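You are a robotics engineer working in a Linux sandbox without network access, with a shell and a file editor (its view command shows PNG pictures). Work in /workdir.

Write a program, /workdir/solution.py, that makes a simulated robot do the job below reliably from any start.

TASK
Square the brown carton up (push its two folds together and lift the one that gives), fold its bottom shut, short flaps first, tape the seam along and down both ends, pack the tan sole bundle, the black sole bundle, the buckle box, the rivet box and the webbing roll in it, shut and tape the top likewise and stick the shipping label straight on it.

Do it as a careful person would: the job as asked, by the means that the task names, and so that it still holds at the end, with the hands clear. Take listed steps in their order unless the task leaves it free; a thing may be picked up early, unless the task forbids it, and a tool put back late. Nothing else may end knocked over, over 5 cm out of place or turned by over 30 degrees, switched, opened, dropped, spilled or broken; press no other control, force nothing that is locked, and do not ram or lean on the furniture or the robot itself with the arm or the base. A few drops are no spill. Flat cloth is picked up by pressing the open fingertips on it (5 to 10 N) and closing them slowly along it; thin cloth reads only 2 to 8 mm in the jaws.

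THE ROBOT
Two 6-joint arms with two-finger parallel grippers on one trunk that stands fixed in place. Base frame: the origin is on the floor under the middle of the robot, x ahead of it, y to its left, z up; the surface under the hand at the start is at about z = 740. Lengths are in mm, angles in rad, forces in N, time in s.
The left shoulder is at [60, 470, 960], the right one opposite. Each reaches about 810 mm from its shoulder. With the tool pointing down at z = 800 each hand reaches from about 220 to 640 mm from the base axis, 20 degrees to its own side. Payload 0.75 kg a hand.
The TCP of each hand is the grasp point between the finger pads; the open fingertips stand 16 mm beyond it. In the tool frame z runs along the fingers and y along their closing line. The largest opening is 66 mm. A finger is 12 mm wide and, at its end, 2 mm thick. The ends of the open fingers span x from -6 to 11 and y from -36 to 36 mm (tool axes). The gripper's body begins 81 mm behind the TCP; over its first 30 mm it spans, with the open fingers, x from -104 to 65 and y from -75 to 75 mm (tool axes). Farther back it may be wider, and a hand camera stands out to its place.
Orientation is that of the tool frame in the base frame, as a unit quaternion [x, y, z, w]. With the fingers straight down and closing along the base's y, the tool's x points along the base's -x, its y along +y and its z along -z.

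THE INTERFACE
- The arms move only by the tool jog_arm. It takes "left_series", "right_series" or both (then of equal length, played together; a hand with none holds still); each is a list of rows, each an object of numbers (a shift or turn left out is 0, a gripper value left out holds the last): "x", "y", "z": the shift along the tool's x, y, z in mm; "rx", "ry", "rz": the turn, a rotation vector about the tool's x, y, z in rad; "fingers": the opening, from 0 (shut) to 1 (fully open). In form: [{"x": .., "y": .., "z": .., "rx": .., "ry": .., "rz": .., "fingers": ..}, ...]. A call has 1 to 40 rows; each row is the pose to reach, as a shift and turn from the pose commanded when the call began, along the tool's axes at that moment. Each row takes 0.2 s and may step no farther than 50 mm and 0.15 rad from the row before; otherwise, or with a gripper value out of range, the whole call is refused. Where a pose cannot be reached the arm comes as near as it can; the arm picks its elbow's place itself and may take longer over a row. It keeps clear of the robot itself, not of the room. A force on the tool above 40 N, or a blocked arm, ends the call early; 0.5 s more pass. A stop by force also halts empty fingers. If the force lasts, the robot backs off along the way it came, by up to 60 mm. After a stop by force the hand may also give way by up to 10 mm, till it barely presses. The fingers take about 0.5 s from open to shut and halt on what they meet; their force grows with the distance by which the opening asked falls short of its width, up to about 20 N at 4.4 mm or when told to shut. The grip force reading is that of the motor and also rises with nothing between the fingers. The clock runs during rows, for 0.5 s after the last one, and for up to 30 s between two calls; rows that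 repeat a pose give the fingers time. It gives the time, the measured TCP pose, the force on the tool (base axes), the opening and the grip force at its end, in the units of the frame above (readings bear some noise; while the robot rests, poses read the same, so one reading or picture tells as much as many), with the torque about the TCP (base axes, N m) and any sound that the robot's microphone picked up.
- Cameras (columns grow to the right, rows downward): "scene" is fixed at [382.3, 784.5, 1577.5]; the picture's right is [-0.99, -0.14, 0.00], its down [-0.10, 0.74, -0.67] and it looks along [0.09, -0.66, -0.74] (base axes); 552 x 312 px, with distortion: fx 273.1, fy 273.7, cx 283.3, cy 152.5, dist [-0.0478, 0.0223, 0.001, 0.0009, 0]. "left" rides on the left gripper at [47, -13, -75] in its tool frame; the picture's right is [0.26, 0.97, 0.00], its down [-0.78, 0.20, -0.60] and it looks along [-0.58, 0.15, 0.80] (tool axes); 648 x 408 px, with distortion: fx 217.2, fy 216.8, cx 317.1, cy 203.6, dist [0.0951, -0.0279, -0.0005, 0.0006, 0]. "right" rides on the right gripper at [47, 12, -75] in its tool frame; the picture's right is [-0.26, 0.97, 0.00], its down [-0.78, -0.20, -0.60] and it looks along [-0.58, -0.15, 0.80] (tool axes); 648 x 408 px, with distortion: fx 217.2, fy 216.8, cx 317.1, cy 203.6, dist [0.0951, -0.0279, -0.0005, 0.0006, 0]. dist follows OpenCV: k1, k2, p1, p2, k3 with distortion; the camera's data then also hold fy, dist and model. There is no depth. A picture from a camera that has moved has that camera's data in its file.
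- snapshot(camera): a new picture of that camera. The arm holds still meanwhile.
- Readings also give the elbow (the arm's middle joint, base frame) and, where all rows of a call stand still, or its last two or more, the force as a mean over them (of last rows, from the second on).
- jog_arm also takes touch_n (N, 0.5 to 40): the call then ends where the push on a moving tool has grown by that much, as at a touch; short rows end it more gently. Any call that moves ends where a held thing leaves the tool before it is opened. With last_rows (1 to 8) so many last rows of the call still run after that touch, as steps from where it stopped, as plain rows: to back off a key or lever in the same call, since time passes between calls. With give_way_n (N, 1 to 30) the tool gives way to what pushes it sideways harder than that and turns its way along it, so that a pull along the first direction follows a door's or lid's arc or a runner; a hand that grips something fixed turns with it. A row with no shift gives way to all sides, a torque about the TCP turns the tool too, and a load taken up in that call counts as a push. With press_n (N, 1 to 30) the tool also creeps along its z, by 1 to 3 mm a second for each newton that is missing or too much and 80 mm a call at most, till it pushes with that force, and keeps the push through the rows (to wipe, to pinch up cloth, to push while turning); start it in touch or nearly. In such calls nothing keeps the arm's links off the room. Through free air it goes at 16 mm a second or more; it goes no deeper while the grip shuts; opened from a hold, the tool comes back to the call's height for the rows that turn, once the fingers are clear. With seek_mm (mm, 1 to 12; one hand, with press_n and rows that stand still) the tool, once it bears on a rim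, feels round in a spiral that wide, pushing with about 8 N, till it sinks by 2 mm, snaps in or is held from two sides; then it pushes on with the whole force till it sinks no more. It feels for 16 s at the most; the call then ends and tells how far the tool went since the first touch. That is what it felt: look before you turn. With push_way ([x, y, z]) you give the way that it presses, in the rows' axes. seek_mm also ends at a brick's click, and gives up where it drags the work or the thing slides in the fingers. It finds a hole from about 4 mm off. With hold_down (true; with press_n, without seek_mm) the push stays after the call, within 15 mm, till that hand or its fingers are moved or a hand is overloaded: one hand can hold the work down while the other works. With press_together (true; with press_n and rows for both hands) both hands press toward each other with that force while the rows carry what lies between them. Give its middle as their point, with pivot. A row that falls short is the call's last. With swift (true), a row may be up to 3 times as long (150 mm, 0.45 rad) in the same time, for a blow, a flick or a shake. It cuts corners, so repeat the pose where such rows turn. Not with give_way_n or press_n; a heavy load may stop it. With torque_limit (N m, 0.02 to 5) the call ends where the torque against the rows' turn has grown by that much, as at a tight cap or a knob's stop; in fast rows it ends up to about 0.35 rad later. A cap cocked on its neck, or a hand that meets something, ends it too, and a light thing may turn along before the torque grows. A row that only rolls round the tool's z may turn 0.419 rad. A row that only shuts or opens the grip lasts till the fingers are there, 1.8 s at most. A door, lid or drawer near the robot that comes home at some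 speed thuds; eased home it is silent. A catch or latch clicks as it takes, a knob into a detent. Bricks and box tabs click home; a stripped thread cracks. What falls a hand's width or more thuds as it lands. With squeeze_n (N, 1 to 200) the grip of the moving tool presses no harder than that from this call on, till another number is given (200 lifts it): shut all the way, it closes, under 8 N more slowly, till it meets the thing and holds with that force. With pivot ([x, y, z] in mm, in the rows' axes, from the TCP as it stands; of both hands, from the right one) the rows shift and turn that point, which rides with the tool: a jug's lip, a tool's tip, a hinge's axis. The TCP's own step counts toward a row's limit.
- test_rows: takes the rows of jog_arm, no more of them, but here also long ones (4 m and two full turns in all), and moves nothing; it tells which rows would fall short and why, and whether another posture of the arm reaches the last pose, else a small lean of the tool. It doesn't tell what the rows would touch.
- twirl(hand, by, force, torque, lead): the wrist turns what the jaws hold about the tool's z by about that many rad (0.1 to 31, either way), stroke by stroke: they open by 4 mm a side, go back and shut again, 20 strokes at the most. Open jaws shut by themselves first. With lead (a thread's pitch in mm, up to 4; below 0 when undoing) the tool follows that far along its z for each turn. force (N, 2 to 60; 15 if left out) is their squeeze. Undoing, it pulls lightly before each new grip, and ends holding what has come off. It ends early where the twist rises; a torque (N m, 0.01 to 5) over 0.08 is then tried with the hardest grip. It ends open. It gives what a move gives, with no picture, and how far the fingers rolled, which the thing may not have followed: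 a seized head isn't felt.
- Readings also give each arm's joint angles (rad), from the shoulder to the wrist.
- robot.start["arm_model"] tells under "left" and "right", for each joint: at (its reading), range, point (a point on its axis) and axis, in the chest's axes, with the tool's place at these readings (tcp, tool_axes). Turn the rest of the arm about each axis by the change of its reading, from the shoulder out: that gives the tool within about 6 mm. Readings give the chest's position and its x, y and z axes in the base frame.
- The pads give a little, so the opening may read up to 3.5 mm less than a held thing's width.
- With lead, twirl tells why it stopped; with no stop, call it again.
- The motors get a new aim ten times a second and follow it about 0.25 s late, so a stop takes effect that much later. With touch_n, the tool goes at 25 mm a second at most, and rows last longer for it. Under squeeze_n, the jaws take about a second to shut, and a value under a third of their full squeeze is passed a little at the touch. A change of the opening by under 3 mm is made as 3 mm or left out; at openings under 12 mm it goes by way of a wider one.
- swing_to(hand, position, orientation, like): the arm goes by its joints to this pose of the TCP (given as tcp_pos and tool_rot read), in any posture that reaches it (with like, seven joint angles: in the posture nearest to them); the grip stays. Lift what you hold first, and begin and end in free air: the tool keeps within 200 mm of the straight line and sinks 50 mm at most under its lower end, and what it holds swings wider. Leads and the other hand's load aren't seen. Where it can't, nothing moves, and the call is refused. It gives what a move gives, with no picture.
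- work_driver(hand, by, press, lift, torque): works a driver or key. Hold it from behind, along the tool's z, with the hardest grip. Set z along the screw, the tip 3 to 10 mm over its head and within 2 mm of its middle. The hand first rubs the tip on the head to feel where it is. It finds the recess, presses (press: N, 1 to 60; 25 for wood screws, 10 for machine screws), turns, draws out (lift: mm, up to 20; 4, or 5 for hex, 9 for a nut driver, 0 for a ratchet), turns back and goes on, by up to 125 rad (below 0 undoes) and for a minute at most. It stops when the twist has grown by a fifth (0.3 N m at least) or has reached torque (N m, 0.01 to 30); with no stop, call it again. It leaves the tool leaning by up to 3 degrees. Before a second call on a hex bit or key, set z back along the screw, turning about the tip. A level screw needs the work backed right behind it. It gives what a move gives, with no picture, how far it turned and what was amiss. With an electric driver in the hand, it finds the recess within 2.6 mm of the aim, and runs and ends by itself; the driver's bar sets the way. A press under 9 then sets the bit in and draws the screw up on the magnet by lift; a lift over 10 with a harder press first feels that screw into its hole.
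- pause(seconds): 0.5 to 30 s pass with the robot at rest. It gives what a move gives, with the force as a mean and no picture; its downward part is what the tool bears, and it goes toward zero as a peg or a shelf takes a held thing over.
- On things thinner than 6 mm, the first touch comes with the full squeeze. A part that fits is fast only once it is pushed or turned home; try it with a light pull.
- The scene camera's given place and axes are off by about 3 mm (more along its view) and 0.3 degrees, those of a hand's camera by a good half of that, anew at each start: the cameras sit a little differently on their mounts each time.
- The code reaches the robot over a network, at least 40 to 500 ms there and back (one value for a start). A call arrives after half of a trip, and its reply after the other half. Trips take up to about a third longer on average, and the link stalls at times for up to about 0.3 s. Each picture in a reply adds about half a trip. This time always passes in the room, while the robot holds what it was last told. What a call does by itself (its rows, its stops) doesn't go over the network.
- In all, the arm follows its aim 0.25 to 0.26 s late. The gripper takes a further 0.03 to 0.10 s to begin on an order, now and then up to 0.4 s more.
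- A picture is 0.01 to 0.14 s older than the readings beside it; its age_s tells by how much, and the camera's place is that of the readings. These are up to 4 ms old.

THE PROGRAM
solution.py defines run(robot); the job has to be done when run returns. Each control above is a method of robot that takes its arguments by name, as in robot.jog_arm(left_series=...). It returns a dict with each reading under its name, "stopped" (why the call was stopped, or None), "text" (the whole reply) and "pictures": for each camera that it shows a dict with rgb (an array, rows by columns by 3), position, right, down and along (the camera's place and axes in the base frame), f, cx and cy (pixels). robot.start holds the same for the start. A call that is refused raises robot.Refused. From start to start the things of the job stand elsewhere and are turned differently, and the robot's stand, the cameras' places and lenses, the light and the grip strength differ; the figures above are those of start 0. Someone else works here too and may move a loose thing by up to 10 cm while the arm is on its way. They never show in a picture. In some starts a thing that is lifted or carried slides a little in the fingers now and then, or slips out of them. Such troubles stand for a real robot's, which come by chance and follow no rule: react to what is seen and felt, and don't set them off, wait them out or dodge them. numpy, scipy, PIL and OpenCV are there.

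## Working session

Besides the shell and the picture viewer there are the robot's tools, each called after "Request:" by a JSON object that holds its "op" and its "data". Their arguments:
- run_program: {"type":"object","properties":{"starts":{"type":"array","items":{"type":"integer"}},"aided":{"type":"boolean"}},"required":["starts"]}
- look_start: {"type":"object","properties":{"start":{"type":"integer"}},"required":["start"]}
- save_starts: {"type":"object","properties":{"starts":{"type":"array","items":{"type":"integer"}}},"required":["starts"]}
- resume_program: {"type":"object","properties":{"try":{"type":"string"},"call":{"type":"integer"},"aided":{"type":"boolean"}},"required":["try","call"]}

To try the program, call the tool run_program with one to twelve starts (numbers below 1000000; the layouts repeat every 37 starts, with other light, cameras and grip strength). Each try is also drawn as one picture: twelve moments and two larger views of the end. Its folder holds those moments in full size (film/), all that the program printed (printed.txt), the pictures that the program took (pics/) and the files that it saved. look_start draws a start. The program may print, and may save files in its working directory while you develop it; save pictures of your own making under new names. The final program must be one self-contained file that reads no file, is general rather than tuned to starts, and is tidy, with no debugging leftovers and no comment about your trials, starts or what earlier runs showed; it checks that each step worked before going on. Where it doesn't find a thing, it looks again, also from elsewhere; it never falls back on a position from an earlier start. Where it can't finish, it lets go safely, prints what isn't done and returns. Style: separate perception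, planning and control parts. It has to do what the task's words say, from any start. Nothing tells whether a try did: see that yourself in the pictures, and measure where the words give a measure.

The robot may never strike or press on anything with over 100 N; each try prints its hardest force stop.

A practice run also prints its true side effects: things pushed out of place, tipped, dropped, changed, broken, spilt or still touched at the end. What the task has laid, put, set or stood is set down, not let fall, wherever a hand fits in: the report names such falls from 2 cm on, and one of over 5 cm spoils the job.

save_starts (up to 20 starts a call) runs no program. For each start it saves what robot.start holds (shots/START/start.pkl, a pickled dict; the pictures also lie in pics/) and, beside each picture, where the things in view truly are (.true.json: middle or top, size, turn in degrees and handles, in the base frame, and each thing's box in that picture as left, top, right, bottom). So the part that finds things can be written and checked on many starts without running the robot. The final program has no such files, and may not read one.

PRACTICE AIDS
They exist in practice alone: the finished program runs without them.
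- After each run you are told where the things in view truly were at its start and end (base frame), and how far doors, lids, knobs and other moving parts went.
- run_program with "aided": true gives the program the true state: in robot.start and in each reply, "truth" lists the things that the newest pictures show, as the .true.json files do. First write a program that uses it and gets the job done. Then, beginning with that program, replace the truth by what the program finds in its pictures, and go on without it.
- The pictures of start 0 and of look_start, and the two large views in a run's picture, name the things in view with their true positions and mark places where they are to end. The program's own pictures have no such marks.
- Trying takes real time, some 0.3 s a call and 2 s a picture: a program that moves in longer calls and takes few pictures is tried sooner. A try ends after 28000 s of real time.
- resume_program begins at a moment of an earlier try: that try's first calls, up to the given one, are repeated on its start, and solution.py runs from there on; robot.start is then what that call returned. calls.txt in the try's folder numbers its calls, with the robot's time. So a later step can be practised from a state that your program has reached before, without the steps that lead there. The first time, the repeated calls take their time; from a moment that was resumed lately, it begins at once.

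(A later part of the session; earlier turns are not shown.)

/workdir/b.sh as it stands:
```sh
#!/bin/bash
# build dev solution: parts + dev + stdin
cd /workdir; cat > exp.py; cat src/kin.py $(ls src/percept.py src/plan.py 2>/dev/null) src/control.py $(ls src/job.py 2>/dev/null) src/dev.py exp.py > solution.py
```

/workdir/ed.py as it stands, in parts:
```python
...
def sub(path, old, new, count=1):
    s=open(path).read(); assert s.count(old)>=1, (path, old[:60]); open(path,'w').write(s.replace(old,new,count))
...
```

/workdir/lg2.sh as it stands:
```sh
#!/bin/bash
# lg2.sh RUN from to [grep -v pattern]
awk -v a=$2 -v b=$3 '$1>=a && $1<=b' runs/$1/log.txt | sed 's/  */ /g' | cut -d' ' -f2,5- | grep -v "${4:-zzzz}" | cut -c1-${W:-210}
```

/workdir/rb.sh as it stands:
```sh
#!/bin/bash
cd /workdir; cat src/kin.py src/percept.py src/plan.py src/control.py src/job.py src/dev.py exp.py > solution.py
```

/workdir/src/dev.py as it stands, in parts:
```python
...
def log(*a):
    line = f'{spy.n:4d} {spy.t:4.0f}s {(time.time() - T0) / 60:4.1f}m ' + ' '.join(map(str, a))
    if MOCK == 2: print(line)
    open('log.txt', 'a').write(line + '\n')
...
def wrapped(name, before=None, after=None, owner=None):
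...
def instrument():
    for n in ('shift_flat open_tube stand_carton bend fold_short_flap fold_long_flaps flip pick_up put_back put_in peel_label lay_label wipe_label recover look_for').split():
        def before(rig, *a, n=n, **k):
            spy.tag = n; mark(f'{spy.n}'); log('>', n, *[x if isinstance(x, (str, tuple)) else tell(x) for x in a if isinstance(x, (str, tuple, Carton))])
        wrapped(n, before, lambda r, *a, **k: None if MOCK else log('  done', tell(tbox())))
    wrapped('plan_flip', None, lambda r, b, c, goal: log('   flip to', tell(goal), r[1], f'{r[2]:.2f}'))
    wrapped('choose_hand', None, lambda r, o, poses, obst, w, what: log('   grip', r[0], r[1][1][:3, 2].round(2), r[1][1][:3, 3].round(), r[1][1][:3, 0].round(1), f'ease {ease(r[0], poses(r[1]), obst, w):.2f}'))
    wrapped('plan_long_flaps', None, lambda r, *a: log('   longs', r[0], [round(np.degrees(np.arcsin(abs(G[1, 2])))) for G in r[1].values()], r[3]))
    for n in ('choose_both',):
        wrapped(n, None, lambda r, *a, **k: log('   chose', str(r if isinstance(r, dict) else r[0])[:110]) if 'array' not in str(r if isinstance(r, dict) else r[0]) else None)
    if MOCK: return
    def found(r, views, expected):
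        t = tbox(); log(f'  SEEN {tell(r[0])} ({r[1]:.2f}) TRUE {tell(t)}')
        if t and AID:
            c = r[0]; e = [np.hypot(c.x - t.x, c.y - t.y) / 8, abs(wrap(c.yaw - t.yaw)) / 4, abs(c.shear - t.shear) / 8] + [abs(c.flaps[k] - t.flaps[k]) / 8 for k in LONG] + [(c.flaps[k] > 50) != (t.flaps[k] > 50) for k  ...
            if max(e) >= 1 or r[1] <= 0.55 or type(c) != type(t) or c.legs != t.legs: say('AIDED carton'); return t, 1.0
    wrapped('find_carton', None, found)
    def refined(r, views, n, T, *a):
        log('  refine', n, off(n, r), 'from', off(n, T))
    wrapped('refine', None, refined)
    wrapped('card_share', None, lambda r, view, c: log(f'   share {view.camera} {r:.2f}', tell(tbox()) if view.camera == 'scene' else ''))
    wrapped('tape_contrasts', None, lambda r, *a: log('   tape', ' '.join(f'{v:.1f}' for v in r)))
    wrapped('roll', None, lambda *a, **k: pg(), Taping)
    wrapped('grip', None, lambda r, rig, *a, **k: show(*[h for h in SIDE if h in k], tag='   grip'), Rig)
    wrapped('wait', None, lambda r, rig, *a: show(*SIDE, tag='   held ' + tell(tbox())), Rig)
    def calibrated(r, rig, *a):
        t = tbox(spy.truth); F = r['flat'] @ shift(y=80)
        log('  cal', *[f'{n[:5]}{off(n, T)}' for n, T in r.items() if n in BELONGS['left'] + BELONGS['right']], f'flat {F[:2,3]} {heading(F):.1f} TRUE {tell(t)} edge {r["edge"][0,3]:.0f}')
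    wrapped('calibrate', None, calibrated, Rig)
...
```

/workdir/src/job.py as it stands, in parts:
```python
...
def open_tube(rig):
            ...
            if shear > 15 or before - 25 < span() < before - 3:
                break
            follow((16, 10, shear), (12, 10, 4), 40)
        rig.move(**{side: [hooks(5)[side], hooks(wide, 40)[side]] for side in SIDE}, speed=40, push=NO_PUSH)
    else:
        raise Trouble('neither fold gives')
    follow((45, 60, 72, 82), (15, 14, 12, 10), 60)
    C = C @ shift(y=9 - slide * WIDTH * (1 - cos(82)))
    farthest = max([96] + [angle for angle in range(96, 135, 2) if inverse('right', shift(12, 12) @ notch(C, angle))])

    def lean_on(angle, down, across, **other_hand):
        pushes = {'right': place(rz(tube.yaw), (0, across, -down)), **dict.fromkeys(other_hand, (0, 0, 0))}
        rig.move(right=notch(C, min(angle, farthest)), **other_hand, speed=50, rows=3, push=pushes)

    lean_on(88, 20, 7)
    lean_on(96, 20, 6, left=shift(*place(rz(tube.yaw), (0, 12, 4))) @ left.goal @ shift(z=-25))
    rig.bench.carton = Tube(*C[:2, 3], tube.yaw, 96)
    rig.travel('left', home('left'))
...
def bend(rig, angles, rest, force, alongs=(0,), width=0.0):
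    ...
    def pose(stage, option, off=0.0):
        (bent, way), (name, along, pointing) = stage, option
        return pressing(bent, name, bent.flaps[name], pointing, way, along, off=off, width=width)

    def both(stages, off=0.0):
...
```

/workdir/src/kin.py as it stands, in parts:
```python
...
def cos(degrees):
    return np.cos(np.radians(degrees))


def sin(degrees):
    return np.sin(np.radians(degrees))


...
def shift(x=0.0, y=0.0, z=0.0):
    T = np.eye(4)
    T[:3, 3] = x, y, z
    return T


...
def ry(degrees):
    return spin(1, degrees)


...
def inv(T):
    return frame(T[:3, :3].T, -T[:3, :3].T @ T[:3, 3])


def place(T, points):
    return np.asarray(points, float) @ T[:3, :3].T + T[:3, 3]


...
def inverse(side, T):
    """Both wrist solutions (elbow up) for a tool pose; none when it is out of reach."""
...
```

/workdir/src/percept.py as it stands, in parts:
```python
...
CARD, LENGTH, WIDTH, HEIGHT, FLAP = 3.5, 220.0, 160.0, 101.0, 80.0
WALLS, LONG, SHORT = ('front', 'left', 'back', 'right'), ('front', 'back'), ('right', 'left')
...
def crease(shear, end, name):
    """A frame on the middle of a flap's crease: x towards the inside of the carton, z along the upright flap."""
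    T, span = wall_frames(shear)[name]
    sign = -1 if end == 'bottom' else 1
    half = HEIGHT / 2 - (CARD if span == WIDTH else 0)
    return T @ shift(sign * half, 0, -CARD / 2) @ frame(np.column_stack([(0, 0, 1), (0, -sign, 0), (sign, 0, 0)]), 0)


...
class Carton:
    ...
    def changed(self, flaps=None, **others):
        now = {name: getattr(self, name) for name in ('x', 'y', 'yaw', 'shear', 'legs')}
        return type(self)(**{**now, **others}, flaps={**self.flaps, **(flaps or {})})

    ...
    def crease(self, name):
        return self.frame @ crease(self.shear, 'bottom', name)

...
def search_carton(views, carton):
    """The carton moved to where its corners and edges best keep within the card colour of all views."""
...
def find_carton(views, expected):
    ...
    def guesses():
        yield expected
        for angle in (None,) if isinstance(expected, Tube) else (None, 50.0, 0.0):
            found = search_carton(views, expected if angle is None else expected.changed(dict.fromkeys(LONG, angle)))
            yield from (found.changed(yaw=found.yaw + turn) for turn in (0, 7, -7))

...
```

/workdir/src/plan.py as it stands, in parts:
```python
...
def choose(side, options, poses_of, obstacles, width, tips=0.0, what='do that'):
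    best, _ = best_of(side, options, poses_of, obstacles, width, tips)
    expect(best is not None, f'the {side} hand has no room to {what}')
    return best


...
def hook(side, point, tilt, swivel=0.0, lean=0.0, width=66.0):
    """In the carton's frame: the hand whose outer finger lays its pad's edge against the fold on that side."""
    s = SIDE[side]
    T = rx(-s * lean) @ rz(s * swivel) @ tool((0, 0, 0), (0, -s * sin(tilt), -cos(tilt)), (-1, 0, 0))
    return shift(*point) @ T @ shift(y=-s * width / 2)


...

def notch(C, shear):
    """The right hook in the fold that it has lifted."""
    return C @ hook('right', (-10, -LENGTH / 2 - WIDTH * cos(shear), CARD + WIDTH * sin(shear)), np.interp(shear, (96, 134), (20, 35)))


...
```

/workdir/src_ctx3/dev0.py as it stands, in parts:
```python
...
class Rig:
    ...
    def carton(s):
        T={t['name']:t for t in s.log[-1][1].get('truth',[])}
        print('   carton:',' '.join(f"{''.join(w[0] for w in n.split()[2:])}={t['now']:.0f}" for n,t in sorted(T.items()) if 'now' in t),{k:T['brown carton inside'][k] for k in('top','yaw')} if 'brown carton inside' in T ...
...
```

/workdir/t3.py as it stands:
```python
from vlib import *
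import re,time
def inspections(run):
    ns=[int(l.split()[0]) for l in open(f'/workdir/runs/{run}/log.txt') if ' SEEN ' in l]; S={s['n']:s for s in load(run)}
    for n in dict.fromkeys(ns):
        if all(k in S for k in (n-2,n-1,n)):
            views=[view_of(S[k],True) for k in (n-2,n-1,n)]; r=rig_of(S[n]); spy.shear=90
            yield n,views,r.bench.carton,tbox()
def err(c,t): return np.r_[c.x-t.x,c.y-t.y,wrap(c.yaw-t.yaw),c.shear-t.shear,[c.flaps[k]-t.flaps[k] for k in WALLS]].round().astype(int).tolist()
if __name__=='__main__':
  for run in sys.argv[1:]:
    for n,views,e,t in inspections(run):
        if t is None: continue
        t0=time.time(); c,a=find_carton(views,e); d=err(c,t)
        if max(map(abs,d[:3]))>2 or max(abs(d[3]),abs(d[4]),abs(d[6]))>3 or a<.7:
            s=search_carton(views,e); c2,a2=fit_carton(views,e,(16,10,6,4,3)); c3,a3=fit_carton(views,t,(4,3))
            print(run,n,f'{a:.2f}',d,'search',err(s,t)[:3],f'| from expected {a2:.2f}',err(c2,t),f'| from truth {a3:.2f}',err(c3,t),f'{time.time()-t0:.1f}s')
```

```bash
cd /workdir && cat ed.py
python3 - <<'E'
from ed import *
sub(L, '''def notch(C, shear):
    """The right hook in the fold that it has lifted."""
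    return C @ hook('right', (-10, -LENGTH / 2 - WIDTH * cos(shear), CARD + WIDTH * sin(shear)), np.interp(shear, (96, 134), (20, 35)))
''', '''def notch(C, shear, lean):
    """The right hook in the fold that it has lifted; it may lean along that fold to reach further."""
    lean = np.interp(shear, (82, 100), (0, lean))
    return (C @ shift(-10, -LENGTH / 2 - WIDTH * cos(shear), CARD + WIDTH * sin(shear) + 7 * sin(lean)) @ ry(-lean)
            @ hook('right', (0, 0, 0), np.interp(shear, (96, 134), (20, 35))))
''')
sub(J, '''    farthest = max([96] + [angle for angle in range(96, 135, 2) if inverse('right', shift(12, 12) @ notch(C, angle))])
''', '''    lean = choose('right', range(0, 31, 6), lambda lean: [notch(C, angle, lean) for angle in (96, 115, 134)], [], 66,
                  what='bend the tube')
''')
sub(J, "notch(C, min(angle, farthest))", "notch(C, angle, lean)")
sub(P, '''        for angle in (None,) if isinstance(expected, Tube) else (None, 50.0, 0.0):
            found = search_carton(views, expected if angle is None else expected.changed(dict.fromkeys(LONG, angle)))
''', '''        others = [expected.changed(dict.fromkeys(LONG, angle)) for angle in (50.0, 0.0)] + [expected.changed(shear=62.0)]
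        for shape in [expected] + others * (not isinstance(expected, Tube)):
            found = search_carton(views, shape)
''')
sub(D, "    wrapped('plan_long_flaps'", "    wrapped('choose', None, lambda r, *a, **k: log('   lean', r) if k.get('what') == 'bend the tube' else None)\n    wrapped('plan_long_flaps'")
E
./rb.sh; python3 t3.py 075_start14 | head; python3 mock.py -v 14 18 0 6 2>&1 | grep -i "lean\|trouble\|finished\|near" | head -20
```

```text
K,P,L,C,J,D=(f'/workdir/src/{n}.py' for n in ('kin','percept','plan','control','job','dev'))
def sub(path, old, new, count=1):
    s=open(path).read(); assert s.count(old)>=1, (path, old[:60]); open(path,'w').write(s.replace(old,new,count))
def cut(path, start, end, new):
    s=open(path).read(); a=s.index(start); b=s.index(end,a) if end else len(s); open(path,'w').write(s[:a]+new+s[b:])
  42   71s  0.0m    lean 18
 477 1140s  0.6m finished
  42   75s  0.0m    lean 0
 465 1122s  0.5m finished
  42   70s  0.0m    lean 0
 465 1127s  0.4m finished
  62  107s  0.0m    lean 0
 481 1146s  0.4m finished
```

```bash
cd /workdir && ./b.sh <<'E'
AID=False
RESUME=('075_start14','155')
E
ls runs/075_start14/*.pkl
```

```text
runs/075_start14/log.pkl
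runs/075_start14/mark_128.pkl
runs/075_start14/mark_155.pkl
runs/075_start14/mark_170.pkl
runs/075_start14/mark_185.pkl
runs/075_start14/mark_200.pkl
runs/075_start14/mark_32.pkl
runs/075_start14/mark_63.pkl
runs/075_start14/mark_end.pkl
runs/075_start14/mark_s0.pkl
runs/075_start14/mark_s1.pkl
```

Request:
{"op": "resume_program", "data": {"try": "075_start14", "call": 155, "aided": true}}

```text
start 14: the program ran to its end; ended at 477 s after 143 calls; force stops 0; side effects: none; picture: runs/076_start14/film.png
truly, at the start (base frame, mm): brown carton middle [443.0, 199.0, 742.0], turned -91.0 degrees; tan sole bundle middle [403.0, -127.0, 768.0], turned -87.0 degrees; brown carton inside top [398.0, 200.0, 823.0], turned -91.0 degrees; black sole bundle middle [403.0, -217.0, 768.0], turned -87.0 degrees; buckle box middle [558.0, -120.0, 767.0], turned -94.0 degrees; rivet box middle [558.0, -198.0, 765.0], turned -94.0 degrees; webbing roll middle [542.0, -281.0, 761.0], turned -90.0 degrees; shipping label middle [550.0, 555.0, 824.0], turned -92.0 degrees; brown carton left bottom flap middle [356.0, 231.0, 748.0], turned to 0.0 degrees (shut 90.0, open 0.0); brown carton front bottom flap middle [352.0, 201.0, 742.0], turned to 0.0 degrees (shut 90.0, open 0.0); brown carton left wall middle [443.0, 229.0, 748.0], turned to 2.0 degrees (shut 90.0, open 0.0); brown carton left top flap middle [531.0, 228.0, 748.0], turned to 0.0 degrees (shut 90.0, open 0.0); red tape gun middle [473.0, 408.0, 778.0], turned -2.0 degrees; brown carton front top flap middle [534.0, 198.0, 742.0], turned to 0.0 degrees (shut 90.0, open 0.0); brown carton back bottom flap middle [349.0, 41.0, 751.0], turned to 0.0 degrees (shut 90.0, open 0.0); brown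 carton back wall middle [441.0, 39.0, 751.0], turned to 178.0 degrees (shut 90.0, open 0.0)
truly, at the end (base frame, mm): brown carton middle [303.0, 113.0, 871.0], turned -87.0 degrees; tan sole bundle middle [403.0, -127.0, 768.0], turned -87.0 degrees; black sole bundle middle [403.0, -217.0, 768.0], turned -87.0 degrees; buckle box middle [558.0, -120.0, 767.0], turned -94.0 degrees; rivet box middle [558.0, -198.0, 765.0], turned -94.0 degrees; webbing roll middle [542.0, -281.0, 761.0], turned -90.0 degrees; shipping label middle [550.0, 555.0, 824.0], turned -92.0 degrees; brown carton left bottom flap middle [372.0, 190.0, 959.0], turned to -1.4 degrees (shut 90.0, open 0.0); brown carton left wall middle [371.0, 190.0, 871.0], turned to 60.5 degrees (shut 90.0, open 0.0); brown carton front bottom flap middle [302.0, 113.0, 963.0], turned to -1.2 degrees (shut 90.0, open 0.0); red tape gun middle [473.0, 408.0, 778.0], turned -2.0 degrees; brown carton left top flap middle [371.0, 190.0, 784.0], turned to -0.0 degrees (shut 90.0, open 0.0); brown carton right bottom flap middle [382.0, -34.0, 959.0], turned to -1.5 degrees (shut 90.0, open 0.0); brown carton back bottom flap middle [452.0, 43.0, 963.0], turned to -1.4 degrees (shut 90.0, open 0.0); tape and label board middle [482.0, 483.0, 744.0], turned -92.0 degrees; sample board middle [468.0, -203.0, 744.0], turned -90.0 degrees
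truly, parts that move: brown carton left bottom flap turns from 90 (shut) to 0 (open) degrees: 0 at the start, -2.8 to 0.4 on the way, -1.4 at the end; brown carton front bottom flap turns from 90 (shut) to 0 (open) degrees: 0 at the start, -8.7 to 10.5 on the way, -1.2 at the end; brown carton left wall turns from 90 (shut) to 0 (open) degrees: 2 at the start, 2 to 103 on the way, 60.5 at the end; brown carton left top flap turns from 90 (shut) to 0 (open) degrees: 0 at the start, 0 to 0 on the way, -0 at the end; brown carton front top flap turns from 90 (shut) to 0 (open) degrees: 0 at the start, 0 to 1.7 on the way, 0.1 at the end; brown carton back bottom flap turns from 90 (shut) to 0 (open) degrees: 0 at the start, -8.2 to 11.3 on the way, -1.4 at the end; brown carton back wall turns from 90 (shut) to 0 (open) degrees: 178 at the start, 77 to 178 on the way, 119.5 at the end; brown carton back top flap turns from 90 (shut) to 0 (open) degrees: 0 at the start, 0 to 0.5 on the way, 0.5 at the end
160 Trouble: the right hand has no room to fold its short flap
191 Trouble: the right hand has no room to fold its short flap
241 Trouble: the right hand has no room to fold its short flap
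291 Trouble: the right hand has no room to fold its short flap
296 GAVE UP folding the bottom shut
```

```bash
cd /workdir && W=200 ./lg2.sh 076_start14 150 300 'share' | head -60; cat mock.py | head -80
```

```text
155 == 1 squaring the carton up
155 == 2 folding the bottom shut
160 SEEN L 390,79 h88.5 sh61 f0 l-1 b0 r-3 (0.78) TRUE L 389,79 h88.3 sh61 f0 l0 b0 r-0
160 > fold_short_flap right
160 TROUBLE the right hand has no room to fold its short flap ['fold_shut', 'fold_short_flap', 'choose']
160 > recover
162 grip r tip[ 314 -179 1009] lag[0 0 1] F[2 2 0] w66
164 grip l tip[ 416 283 1024] lag[-1 -1 -1] F[1 0 1] w66
165 done L 389,79 h88.3 sh61 f0 l0 b0 r-0
170 SEEN L 390,78 h88.3 sh61 f-0 l1 b0 r-3 (0.80) TRUE L 389,79 h88.3 sh61 f0 l0 b0 r-0
170 > bend (20, -15)
180 held L 394,74 h85.1 sh61 f10 l-3 b8 r-2 l tip[364 114 980] lag[-1 2 -2] F[-9 5 2] w55 r tip[429 31 975] lag[ 15 -11 -6] F[ 8 1 -1] w55
183 held L 386,83 h97.5 sh60 f-8 l-1 b-8 r-1 l tip[278 115 981] lag[-1 1 -2] F[ 7 -3 0] w55 r tip[497 41 980] lag[-3 3 -2] F[-11 -5 -2] w55
184 done L 388,82 h99.8 sh60 f-1 l-1 b-1 r-1
191 SEEN L 387,81 h99.2 sh59 f-1 l-1 b-1 r-3 (0.90) TRUE L 388,82 h99.8 sh60 f-1 l-1 b-1 r-1
191 > fold_short_flap right
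191 TROUBLE the right hand has no room to fold its short flap ['fold_shut', 'fold_short_flap', 'choose']
191 > recover
193 grip r tip[ 323 -156 1007] lag[0 0 0] F[ 4 2 -1] w66
195 grip l tip[ 427 307 1025] lag[ 0 -1 0] F[-3 0 -1] w66
196 done L 388,82 h99.8 sh60 f-1 l-1 b-1 r-1
201 SEEN L 387,82 h99.3 sh60 f-1 l-1 b-2 r-2 (0.88) TRUE L 388,82 h99.8 sh60 f-1 l-1 b-1 r-1
201 > stand_carton L 380,75 h88.0 sh60 f-1 l-1 b-2 r-2
201 grip left [ 0. -0.4 -0.9] [ 0. 7. 59.] [ 0. 0.9 -0.4] ease 1.00
208 grip l tip[309 109 964] lag[ 0 -1 -1] F[0 0 6] w2
212 grip l tip[311 118 964] lag[1 0 1] F[ 1 -1 0] w30
213 done L 379,75 h88.0 sh60 f-1 l-1 b-1 r-1
219 SEEN L 379,74 h88.1 sh60 f-1 l-1 b-2 r-8 (0.86) TRUE L 379,74 h88.0 sh60 f-1 l-1 b-1 r-1
219 > bend (20, -15)
230 held L 385,70 h82.9 sh61 f10 l-2 b11 r-3 l tip[355 111 981] lag[ 0 2 -1] F[-8 4 0] w55 r tip[416 22 970] lag[ 12 -10 -1] F[8 2 1] w55
233 held L 375,79 h93.8 sh61 f-8 l-2 b-7 r-2 l tip[269 113 981] lag[ 0 1 -2] F[ 6 -4 0] w55 r tip[483 39 991] lag[-5 5 3] F[-9 -3 -2] w55
234 done L 377,77 h94.9 sh61 f-1 l-2 b-1 r-2
241 SEEN L 376,77 h94.2 sh61 f-1 l1 b-3 r-2 (0.87) TRUE L 377,77 h94.9 sh61 f-1 l-2 b-1 r-2
241 > fold_short_flap right
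241 TROUBLE the right hand has no room to fold its short flap ['fold_shut', 'fold_short_flap', 'choose']
241 > recover
243 grip r tip[ 312 -159 1007] lag[-1 0 0] F[2 2 0] w66
245 grip l tip[ 417 302 1025] lag[ 0 -1 0] F[-2 -1 0] w66
246 done L 377,77 h94.9 sh61 f-1 l-2 b-1 r-2
251 SEEN L 377,76 h94.4 sh62 f-1 l-2 b-3 r-2 (0.88) TRUE L 377,77 h94.9 sh61 f-1 l-2 b-1 r-2
251 > stand_carton L 380,80 h88.0 sh62 f-1 l-2 b-3 r-2
251 grip left [ 0. -0.4 -0.9] [ 0. 7. 59.] [ 0. 0.9 -0.4] ease 1.00
258 grip l tip[302 109 964] lag[ 0 0 -1] F[1 2 5] w2
262 grip l tip[310 120 964] lag[1 0 1] F[ 0 -1 0] w30
263 done L 378,79 h88.0 sh61 f-1 l-1 b-1 r-1
269 SEEN L 379,78 h87.7 sh61 f-1 l-3 b-2 r-7 (0.85) TRUE L 378,79 h88.0 sh61 f-1 l-1 b-1 r-1
269 > bend (20, -15)
280 held L 382,75 h84.7 sh61 f10 l-3 b10 r-3 l tip[353 112 982] lag[ 0 1 -1] F[-8 6 1] w55 r tip[418 27 966] lag[ 14 -10 -5] F[9 2 0] w55
283 held L 374,79 h93.1 sh60 f-9 l-1 b-8 r-2 l tip[268 114 983] lag[ 0 -2 0] F[ 7 -4 0] w55 r tip[480 45 988] lag[-8 7 -1] F[-9 -3 -2] w55
284 done L 377,78 h93.4 sh60 f-1 l-1 b-1 r-2
291 SEEN L 377,77 h93.0 sh60 f-1 l-5 b-3 r-8 (0.83) TRUE L 377,78 h93.4 sh60 f-1 l-1 b-1 r-2
291 > fold_short_flap right
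291 TROUBLE the right hand has no room to fold its short flap ['fold_shut', 'fold_short_flap', 'choose']
291 > recover
293 grip r tip[ 310 -156 1007] lag[-2 0 -1] F[ 1 1 -2] w66
295 grip l tip[ 416 308 1025] lag[1 0 0] F[-2 0 0] w66
296 done L 377,78 h93.4 sh60 f-1 l-1 b-1 r-2
296 GAVE UP folding the bottom shut
298 end
"""python3 mock.py [-v] starts...: plan the whole job with believed = true state"""
import sys,pickle,os,time,numpy as np
sys.path.insert(0,'/workdir'); import truthutil
def one(start,verbose):
    os.chdir('/workdir'); ns={}
    exec(compile(open('/workdir/solution.py').read(),'/workdir/solution.py','exec'),ns); ns['MOCK']=2 if verbose else 1
    N=type('N',(),{'__getattr__':lambda s,k:ns[k]})()
    class M:
        class Refused(Exception): pass
        def __init__(s):
            s.start=pickle.load(open(f'/workdir/shots/{start}/start.pkl','rb')); s.T=truthutil.things(start)
            s.start['truth']=list(s.T.values()); s.w={'left':66,'right':66}; s.t=0
        def adopt(s,g): pass
        def rep(s):
            r=dict(s.start); r['pictures']={}; r['text']='t:'; r['t']=s.t; r['truth']=[]
            for h,a in ns['g'].arms.items():
                r[h+'_joint angles']=list(np.insert(a.q_goal,2,0)); r[h+'_grip_width']=s.w[h]
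            return r
        def jog_arm(s,**k):
            s.t+=0.8+0.2*max(len(k.get(h+'_series',[])) for h in s.w)
            for h in s.w:
                prev=np.eye(4)
                for r in k.get(h+'_series',[]):
                    T=N.nudge(np.array([r[a] for a in ('x','y','z','rx','ry','rz')])); d=N.as_six(N.inv(prev)@T); prev=T
                    if np.linalg.norm(d[:3])>50 or np.linalg.norm(d[3:])>.15: print('ROW TOO LONG',d)
                    if 'fingers' in r: s.w[h]=r['fingers']*66 or (40 if ns['spy'].tag=='pick_up' else 2.5)
            return s.rep()
        def pause(s,seconds): s.t+=seconds; return s.rep()
    m=M(); L=pickle.load(open('/workdir/layouts.pkl','rb'))[start%37]
    def survey(rig):
        rig.move(N.leaning('left',*N.SURVEY[0]),N.leaning('right',*N.SURVEY[0]))
        rig.bench=N.Bench(L)
        for side,board in rig.bench.boards.items():
            for way in N.FROM_ABOVE[:2]: N.look_from(rig,side,N.place(board,(0,0,50)),*way)
    ns['STEPS'][0]=('survey',survey); ns['Rig'].look=lambda s,c:None
    rng=np.random.default_rng(start); last=[None]
    def noisy(v,e):
        if '-n' not in sys.argv or isinstance(e,N.Tube) or last[0] is not None and e.near(last[0],1,1): return e,1.0
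        last[0]=e.changed(x=e.x+rng.uniform(-7,7),y=e.y+rng.uniform(-7,7),yaw=e.yaw+(rng.uniform(-4,7) if e.yaw<60 else rng.uniform(-3,4))); return last[0],1.0
    ns['carton_views']=lambda *a:[]; ns['find_carton']=noisy
    worst={}
    def watch(rig,tracks,fingers=None,*a,**k):
        if not rig.bench: return
        for h,tr in tracks.items():
            arm=rig.arms[h]; f=fingers.get(h) if isinstance(fingers,dict) else fingers
            for n,T0 in rig.bench.places.items():
                if n==watch.name: continue
                for T in tr[::2]+tr[-1:]:
                    P=np.concatenate([N.hand_points(T,arm.width if f is None else f)]+[N.place(T,N.skin(b,15.)) for b in arm.load])
                    d=N.gap(P,N.boxes_of(n,T0),10); key=(ns['spy'].tag,h[0],n[:5]); worst[key]=min(worst.get(key,9),d)
    watch.name=None
    for f in ('pick_up','put_back','peel_label'): ns['wrapped'](f,lambda rig,*a,f=f: setattr(watch,'name',a[1] if f=='pick_up' else 'gun' if f=='put_back' else 'label'),lambda *a: setattr(watch,'name',None))
    ns['wrapped']('play',watch,None,N.Rig)
    ns['refine']=lambda v,n,T,*a: None if n=='label' and a and 'label' in ns['g'].bench.places else T
    if 'tape_contrasts' in ns: ns['tape_contrasts']=lambda v,c:np.full(15,1.0*(c.flaps['front']>85))
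    if '-w' in sys.argv: ns['explain']()
    ex=ns['expect']; ns['expect']=lambda c,w: None if 'missed' in w else ex(c,w)
    src=open('/workdir/solution.py').read(); a=src.index('def open_tube'); b=src.index('\ndef ',a)
    exec(src[a:b].replace('if shear > 15 or','if True or'),ns)
    os.makedirs(f'/tmp/m{start}',exist_ok=True); os.chdir(f'/tmp/m{start}'); open('log.txt','w'); t=time.time(); print(f'[{start}]',end=' ',flush=True); ns['run'](m)
    print(f'     calls {ns["spy"].n} sim {m.t:.0f}s cpu {time.time()-t:.0f}s',*[f'{"/".join(k)}:{d:.0f}' for k,d in worst.items() if d<3],flush=True)
for a in sys.argv[1:]:
    if a[0]!='-': one(int(a),'-v' in sys.argv)
```

```bash
cd /workdir && python3 - <<'E'
from ed import *
sub(J, '''        (bent, way), (name, along, pointing) = stage, option
''', '''        (bent, way), (name, along, pointing) = stage, option
        along += place(inv(carton.crease(name)), carton.middle)[1]
''')
E
./b.sh <<'E'
AID=False
E
```

```text
(no output)
```

Request:
{"op": "run_program", "data": {"starts": [14,0,6,18], "aided": true}}

```text
start 14: the program ran to its end; ended at 1559 s after 878 calls; force stops 0; side effects: none; picture: runs/077_start14/film.png
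truly, at the start (base frame, mm): brown carton middle [443.0, 199.0, 742.0], turned -91.0 degrees; tan sole bundle middle [403.0, -127.0, 768.0], turned -87.0 degrees; brown carton inside top [398.0, 200.0, 823.0], turned -91.0 degrees; black sole bundle middle [403.0, -217.0, 768.0], turned -87.0 degrees; buckle box middle [558.0, -120.0, 767.0], turned -94.0 degrees; rivet box middle [558.0, -198.0, 765.0], turned -94.0 degrees; webbing roll middle [542.0, -281.0, 761.0], turned -90.0 degrees; shipping label middle [550.0, 555.0, 824.0], turned -92.0 degrees; brown carton left bottom flap middle [356.0, 231.0, 748.0], turned to 0.0 degrees (shut 90.0, open 0.0); brown carton front bottom flap middle [352.0, 201.0, 742.0], turned to 0.0 degrees (shut 90.0, open 0.0); brown carton left wall middle [443.0, 229.0, 748.0], turned to 2.0 degrees (shut 90.0, open 0.0); brown carton left top flap middle [531.0, 228.0, 748.0], turned to 0.0 degrees (shut 90.0, open 0.0); red tape gun middle [473.0, 408.0, 778.0], turned -2.0 degrees; brown carton front top flap middle [534.0, 198.0, 742.0], turned to 0.0 degrees (shut 90.0, open 0.0); brown carton back bottom flap middle [349.0, 41.0, 751.0], turned to 0.0 degrees (shut 90.0, open 0.0); brown carton back wall middle [441.0, 39.0, 751.0], turned to 178.0 degrees (shut 90.0, open 0.0)
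truly, at the end (base frame, mm): brown carton middle [449.0, 0.0, 792.0], turned -132.0 degrees; shipping label middle [356.0, 79.0, 845.0], turned -45.0 degrees; red tape gun middle [479.0, 414.0, 778.0], turned -5.0 degrees; brown carton left top flap middle [435.0, 107.0, 839.0], turned to 90.0 degrees (shut 90.0, open 0.0); brown carton back top flap middle [356.0, 80.0, 843.0], turned to 90.2 degrees (shut 90.0, open 0.0); tape and label board middle [483.0, 483.0, 744.0], turned -92.0 degrees; brown carton back wall middle [326.0, 107.0, 792.0], turned to 90.7 degrees (shut 90.0, open 0.0); brown carton left wall middle [462.0, 137.0, 792.0], turned to 89.3 degrees (shut 90.0, open 0.0); sample board middle [468.0, -203.0, 744.0], turned -90.0 degrees; label feeder middle [577.0, 554.0, 786.0], turned -92.0 degrees; brown carton front top flap middle [419.0, 27.0, 843.0], turned to 90.3 degrees (shut 90.0, open 0.0); brown carton right top flap middle [340.0, 1.0, 839.0], turned to 90.0 degrees (shut 90.0, open 0.0); brown carton right wall middle [313.0, -30.0, 792.0], turned to 89.3 degrees (shut 90.0, open 0.0)
truly, parts that move: brown carton left bottom flap turns from 90 (shut) to 0 (open) degrees: 0 at the start, 0 to 136.6 on the way, 89.7 at the end; brown carton front bottom flap turns from 90 (shut) to 0 (open) degrees: 0 at the start, -0.5 to 90.3 on the way, 89.9 at the end; brown carton left wall turns from 90 (shut) to 0 (open) degrees: 2 at the start, 2 to 135 on the way, 89.3 at the end; brown carton left top flap turns from 90 (shut) to 0 (open) degrees: 0 at the start, 0 to 134.7 on the way, 90 at the end; brown carton front top flap turns from 90 (shut) to 0 (open) degrees: 0 at the start, -77 to 90.3 on the way, 90.3 at the end; brown carton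 back bottom flap turns from 90 (shut) to 0 (open) degrees: 0 at the start, -5.8 to 90.3 on the way, 90 at the end; brown carton back wall turns from 90 (shut) to 0 (open) degrees: 178 at the start, 45 to 178 on the way, 90.7 at the end; brown carton right wall turns from 90 (shut) to 0 (open) degrees: 2 at the start, 2 to 92.3 on the way, 89.3 at the end
596 Trouble: a long flap has sprung back
678 Trouble: the left arm cannot reach [434. 394. 859.]
715 Trouble: the left arm cannot reach [434. 396. 859.]
751 Trouble: the left arm cannot reach [433. 398. 859.]
876 finished

start 0: the program ran to its end; ended at 1570 s after 779 calls; force stops 0; side effects: none; picture: runs/077_start0/film.png
truly, at the start (base frame, mm): tan sole bundle middle [565.0, -374.0, 768.0], turned 83.0 degrees; brown carton inside top [362.0, 150.0, 823.0], turned -94.0 degrees; black sole bundle middle [580.0, -285.0, 768.0], turned 83.0 degrees; buckle box middle [411.0, -356.0, 767.0], turned 76.0 degrees; rivet box middle [424.0, -279.0, 765.0], turned 76.0 degrees; webbing roll middle [453.0, -200.0, 761.0], turned 80.0 degrees; shipping label middle [532.0, 503.0, 824.0], turned -92.0 degrees; brown carton left wall middle [408.0, 177.0, 748.0], turned to 2.0 degrees (shut 90.0, open 0.0); brown carton left bottom flap middle [321.0, 183.0, 748.0], turned to 0.0 degrees (shut 90.0, open 0.0); brown carton front bottom flap middle [315.0, 153.0, 742.0], turned to 0.0 degrees (shut 90.0, open 0.0); brown carton left top flap middle [496.0, 171.0, 748.0], turned to 0.0 degrees (shut 90.0, open 0.0); brown carton front top flap middle [497.0, 141.0, 742.0], turned to 0.0 degrees (shut 90.0, open 0.0); red tape gun middle [455.0, 356.0, 778.0], turned -2.0 degrees; brown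 carton back bottom flap middle [304.0, -6.0, 751.0], turned to 0.0 degrees (shut 90.0, open 0.0); brown carton back wall middle [395.0, -12.0, 751.0], turned to 178.0 degrees (shut 90.0, open 0.0); brown carton back top flap middle [486.0, -19.0, 751.0], turned to 0.0 degrees (shut 90.0, open 0.0)
truly, at the end (base frame, mm): brown carton middle [308.0, 50.0, 871.0], turned -135.0 degrees; tan sole bundle middle [566.0, -374.0, 768.0], turned 83.0 degrees; black sole bundle middle [581.0, -286.0, 768.0], turned 83.0 degrees; buckle box middle [412.0, -356.0, 767.0], turned 76.0 degrees; rivet box middle [425.0, -279.0, 765.0], turned 76.0 degrees; webbing roll middle [453.0, -200.0, 761.0], turned 80.0 degrees; shipping label middle [533.0, 503.0, 824.0], turned -92.0 degrees; red tape gun middle [488.0, 350.0, 778.0], turned -3.0 degrees; tape and label board middle [465.0, 430.0, 744.0], turned -92.0 degrees; brown carton right bottom flap middle [315.0, -59.0, 920.0], turned to 87.5 degrees (shut 90.0, open 0.0); brown carton right wall middle [286.0, -87.0, 871.0], turned to 89.8 degrees (shut 90.0, open 0.0); brown carton back bottom flap middle [400.0, -43.0, 946.0], turned to 53.2 degrees (shut 90.0, open 0.0); brown carton front bottom flap middle [331.0, 27.0, 947.0], turned to 53.0 degrees (shut 90.0, open 0.0); brown carton left bottom flap middle [416.0, 42.0, 920.0], turned to 87.5 degrees (shut 90.0, open 0.0); brown carton left wall middle [444.0, 71.0, 871.0], turned to 89.8 degrees (shut 90.0, open 0.0); sample board middle [514.0, -289.0, 744.0], turned 80.0 degrees
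truly, parts that move: brown carton left wall turns from 90 (shut) to 0 (open) degrees: 2 at the start, 2 to 135 on the way, 89.8 at the end; brown carton left bottom flap turns from 90 (shut) to 0 (open) degrees: 0 at the start, 0 to 134.8 on the way, 87.5 at the end; brown carton front bottom flap turns from 90 (shut) to 0 (open) degrees: 0 at the start, -2.6 to 90.3 on the way, 53 at the end; brown carton left top flap turns from 90 (shut) to 0 (open) degrees: 0 at the start, 0 to 0 on the way, -0 at the end; brown carton front top flap turns from 90 (shut) to 0 (open) degrees: 0 at the start, -0.8 to 1.4 on the way, 1 at the end; brown carton back bottom flap turns from 90 (shut) to 0 (open) degrees: 0 at the start, -4.7 to 90.3 on the way, 53.2 at the end; brown carton back wall turns from 90 (shut) to 0 (open) degrees: 178 at the start, 45 to 178 on the way, 90.2 at the end; brown carton back top flap turns from 90 (shut) to 0 (open) degrees: 0 at the start, -6.5 to 1.3 on the way, -6.5 at the end
271 Trouble: the left hand has no room at [ 272. -160. 1059.]
478 Trouble: the tape does not hold the seam
623 Trouble: the tape does not hold the seam
772 Trouble: the tape does not hold the seam
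777 GAVE UP taping the bottom

start 6: the program ran to its end; ended at 589 s after 365 calls; force stops 0; side effects: carton tools was pushed out of place; picture: runs/077_start6/film.png
truly, at the start (base frame, mm): tan sole bundle middle [393.0, -234.0, 768.0], turned -91.0 degrees; brown carton inside top [337.0, 33.0, 823.0], turned -21.0 degrees; black sole bundle middle [387.0, -324.0, 768.0], turned -91.0 degrees; buckle box middle [548.0, -236.0, 767.0], turned -98.0 degrees; rivet box middle [543.0, -314.0, 765.0], turned -98.0 degrees; webbing roll middle [523.0, -396.0, 761.0], turned -94.0 degrees; shipping label middle [494.0, 457.0, 824.0], turned -92.0 degrees; brown carton left wall middle [325.0, 86.0, 748.0], turned to 2.0 degrees (shut 90.0, open 0.0); brown carton left bottom flap middle [294.0, 4.0, 748.0], turned to 0.0 degrees (shut 90.0, open 0.0); brown carton front bottom flap middle [320.0, -10.0, 742.0], turned to 0.0 degrees (shut 90.0, open 0.0); brown carton left top flap middle [356.0, 167.0, 748.0], turned to 0.0 degrees (shut 90.0, open 0.0); sample board middle [453.0, -313.0, 744.0], turned -94.0 degrees; brown carton front top flap middle [386.0, 160.0, 742.0], turned to 0.0 degrees (shut 90.0, open 0.0); brown carton back bottom flap middle [470.0, -68.0, 751.0], turned to 0.0 degrees (shut 90.0, open 0.0); brown carton back wall middle [502.0, 18.0, 751.0], turned to 178.0 degrees (shut 90.0, open 0.0); brown carton right bottom flap middle [499.0, -75.0, 745.0], turned to -0.0 degrees (shut 90.0, open 0.0)
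truly, at the end (base frame, mm): brown carton middle [327.0, 41.0, 871.0], turned -135.0 degrees; tan sole bundle middle [393.0, -234.0, 768.0], turned -91.0 degrees; black sole bundle middle [387.0, -324.0, 768.0], turned -91.0 degrees; buckle box middle [548.0, -236.0, 767.0], turned -98.0 degrees; rivet box middle [543.0, -314.0, 765.0], turned -98.0 degrees; webbing roll middle [523.0, -396.0, 761.0], turned -94.0 degrees; shipping label middle [516.0, 507.0, 824.0], turned -108.0 degrees; red tape gun middle [403.0, 385.0, 778.0], turned -17.0 degrees; tape and label board middle [432.0, 456.0, 744.0], turned -108.0 degrees; brown carton right wall middle [306.0, -95.0, 871.0], turned to 91.2 degrees (shut 90.0, open 0.0); brown carton right bottom flap middle [334.0, -66.0, 920.0], turned to 88.2 degrees (shut 90.0, open 0.0); sample board middle [453.0, -313.0, 744.0], turned -94.0 degrees; brown carton back bottom flap middle [422.0, -51.0, 948.0], turned to 50.9 degrees (shut 90.0, open 0.0); label feeder middle [541.0, 500.0, 786.0], turned -108.0 degrees; brown carton back wall middle [444.0, -73.0, 871.0], turned to 88.8 degrees (shut 90.0, open 0.0); brown carton front bottom flap middle [349.0, 18.0, 948.0], turned to 50.6 degrees (shut 90.0, open 0.0)
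truly, parts that move: brown carton left wall turns from 90 (shut) to 0 (open) degrees: 2 at the start, 2 to 135 on the way, 91.2 at the end; brown carton left bottom flap turns from 90 (shut) to 0 (open) degrees: 0 at the start, -0.3 to 135.5 on the way, 88.2 at the end; brown carton front bottom flap turns from 90 (shut) to 0 (open) degrees: 0 at the start, -2.5 to 90.3 on the way, 50.6 at the end; brown carton left top flap turns from 90 (shut) to 0 (open) degrees: 0 at the start, -0.3 to 0 on the way, -0.3 at the end; brown carton front top flap turns from 90 (shut) to 0 (open) degrees: 0 at the start, -1.1 to 1.4 on the way, 0.7 at the end; brown carton back bottom flap turns from 90 (shut) to 0 (open) degrees: 0 at the start, -5.7 to 90.3 on the way, 50.9 at the end; brown carton back wall turns from 90 (shut) to 0 (open) degrees: 178 at the start, 45 to 178 on the way, 88.8 at the end; brown carton right bottom flap turns from 90 (shut) to 0 (open) degrees: -0 at the start, -0 to 139.8 on the way, 88.2 at the end
64 Trouble: the hands have no room to shift the carton
328 Trouble: the left arm cannot reach [365. 376. 884.]
338 Trouble: the left arm cannot reach [365. 376. 884.]
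348 Trouble: the left arm cannot reach [365. 376. 884.]
358 Trouble: the left arm cannot reach [365. 376. 884.]
363 GAVE UP taping the bottom

start 18: the program ran to its end; ended at 1420 s after 813 calls; force stops 0; side effects: none; picture: runs/077_start18/film.png
truly, at the start (base frame, mm): tan sole bundle middle [514.0, -185.0, 768.0], turned -93.0 degrees; brown carton inside top [461.0, 152.0, 823.0], turned -100.0 degrees; black sole bundle middle [504.0, -274.0, 768.0], turned -93.0 degrees; buckle box middle [669.0, -194.0, 767.0], turned -100.0 degrees; rivet box middle [661.0, -272.0, 765.0], turned -100.0 degrees; webbing roll middle [637.0, -353.0, 761.0], turned -96.0 degrees; shipping label middle [625.0, 510.0, 824.0], turned -90.0 degrees; brown carton left bottom flap middle [423.0, 189.0, 748.0], turned to 0.0 degrees (shut 90.0, open 0.0); brown carton front bottom flap middle [415.0, 160.0, 742.0], turned to 0.0 degrees (shut 90.0, open 0.0); brown carton left wall middle [510.0, 175.0, 748.0], turned to 2.0 degrees (shut 90.0, open 0.0); brown carton back bottom flap middle [387.0, 3.0, 751.0], turned to 0.0 degrees (shut 90.0, open 0.0); brown carton right bottom flap middle [386.0, -28.0, 745.0], turned to -0.0 degrees (shut 90.0, open 0.0); brown carton left top flap middle [596.0, 160.0, 748.0], turned to 0.0 degrees (shut 90.0, open 0.0); brown carton back wall middle [477.0, -13.0, 751.0], turned to 178.0 degrees (shut 90.0, open 0.0); red tape gun middle [553.0, 361.0, 778.0], turned 0.0 degrees; brown carton front top flap middle [595.0, 129.0, 742.0], turned to 0.0 degrees (shut 90.0, open 0.0)
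truly, at the end (base frame, mm): brown carton middle [487.0, -65.0, 792.0], turned -128.0 degrees; tan sole bundle middle [473.0, 44.0, 767.0], turned -119.0 degrees; shipping label middle [625.0, 510.0, 824.0], turned -90.0 degrees; brown carton right top flap middle [379.0, -70.0, 842.0], turned to 86.9 degrees (shut 90.0, open 0.0); red tape gun middle [558.0, 360.0, 778.0], turned -1.0 degrees; brown carton right wall middle [354.0, -102.0, 793.0], turned to 90.3 degrees (shut 90.0, open 0.0); tape and label board middle [560.0, 435.0, 744.0], turned -90.0 degrees; brown carton back top flap middle [371.0, 27.0, 881.0], turned to 23.1 degrees (shut 90.0, open 0.0); brown carton front top flap middle [465.0, -48.0, 873.0], turned to 42.0 degrees (shut 90.0, open 0.0); sample board middle [577.0, -270.0, 744.0], turned -98.0 degrees; brown carton left top flap middle [466.0, 43.0, 842.0], turned to 85.9 degrees (shut 90.0, open 0.0); brown carton back wall middle [358.0, 37.0, 793.0], turned to 89.7 degrees (shut 90.0, open 0.0); brown carton left wall middle [491.0, 75.0, 793.0], turned to 90.3 degrees (shut 90.0, open 0.0)
truly, parts that move: brown carton left bottom flap turns from 90 (shut) to 0 (open) degrees: 0 at the start, -0.1 to 135.9 on the way, 89.7 at the end; brown carton front bottom flap turns from 90 (shut) to 0 (open) degrees: 0 at the start, -2.7 to 90.3 on the way, 89.8 at the end; brown carton left wall turns from 90 (shut) to 0 (open) degrees: 2 at the start, 2 to 135 on the way, 90.3 at the end; brown carton back bottom flap turns from 90 (shut) to 0 (open) degrees: 0 at the start, -5.8 to 90.3 on the way, 90.1 at the end; brown carton right bottom flap turns from 90 (shut) to 0 (open) degrees: -0 at the start, -0.1 to 134.2 on the way, 89.7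 at the end; brown carton left top flap turns from 90 (shut) to 0 (open) degrees: 0 at the start, 0 to 135.2 on the way, 85.9 at the end; brown carton back wall turns from 90 (shut) to 0 (open) degrees: 178 at the start, 45 to 178 on the way, 89.7 at the end; brown carton front top flap turns from 90 (shut) to 0 (open) degrees: 0 at the start, -74 to 76.4 on the way, 42 at the end
666 Trouble: a long flap has sprung back
713 Trouble: a long flap has sprung back
759 Trouble: a long flap has sprung back
806 Trouble: a long flap has sprung back
811 GAVE UP shutting the top
```

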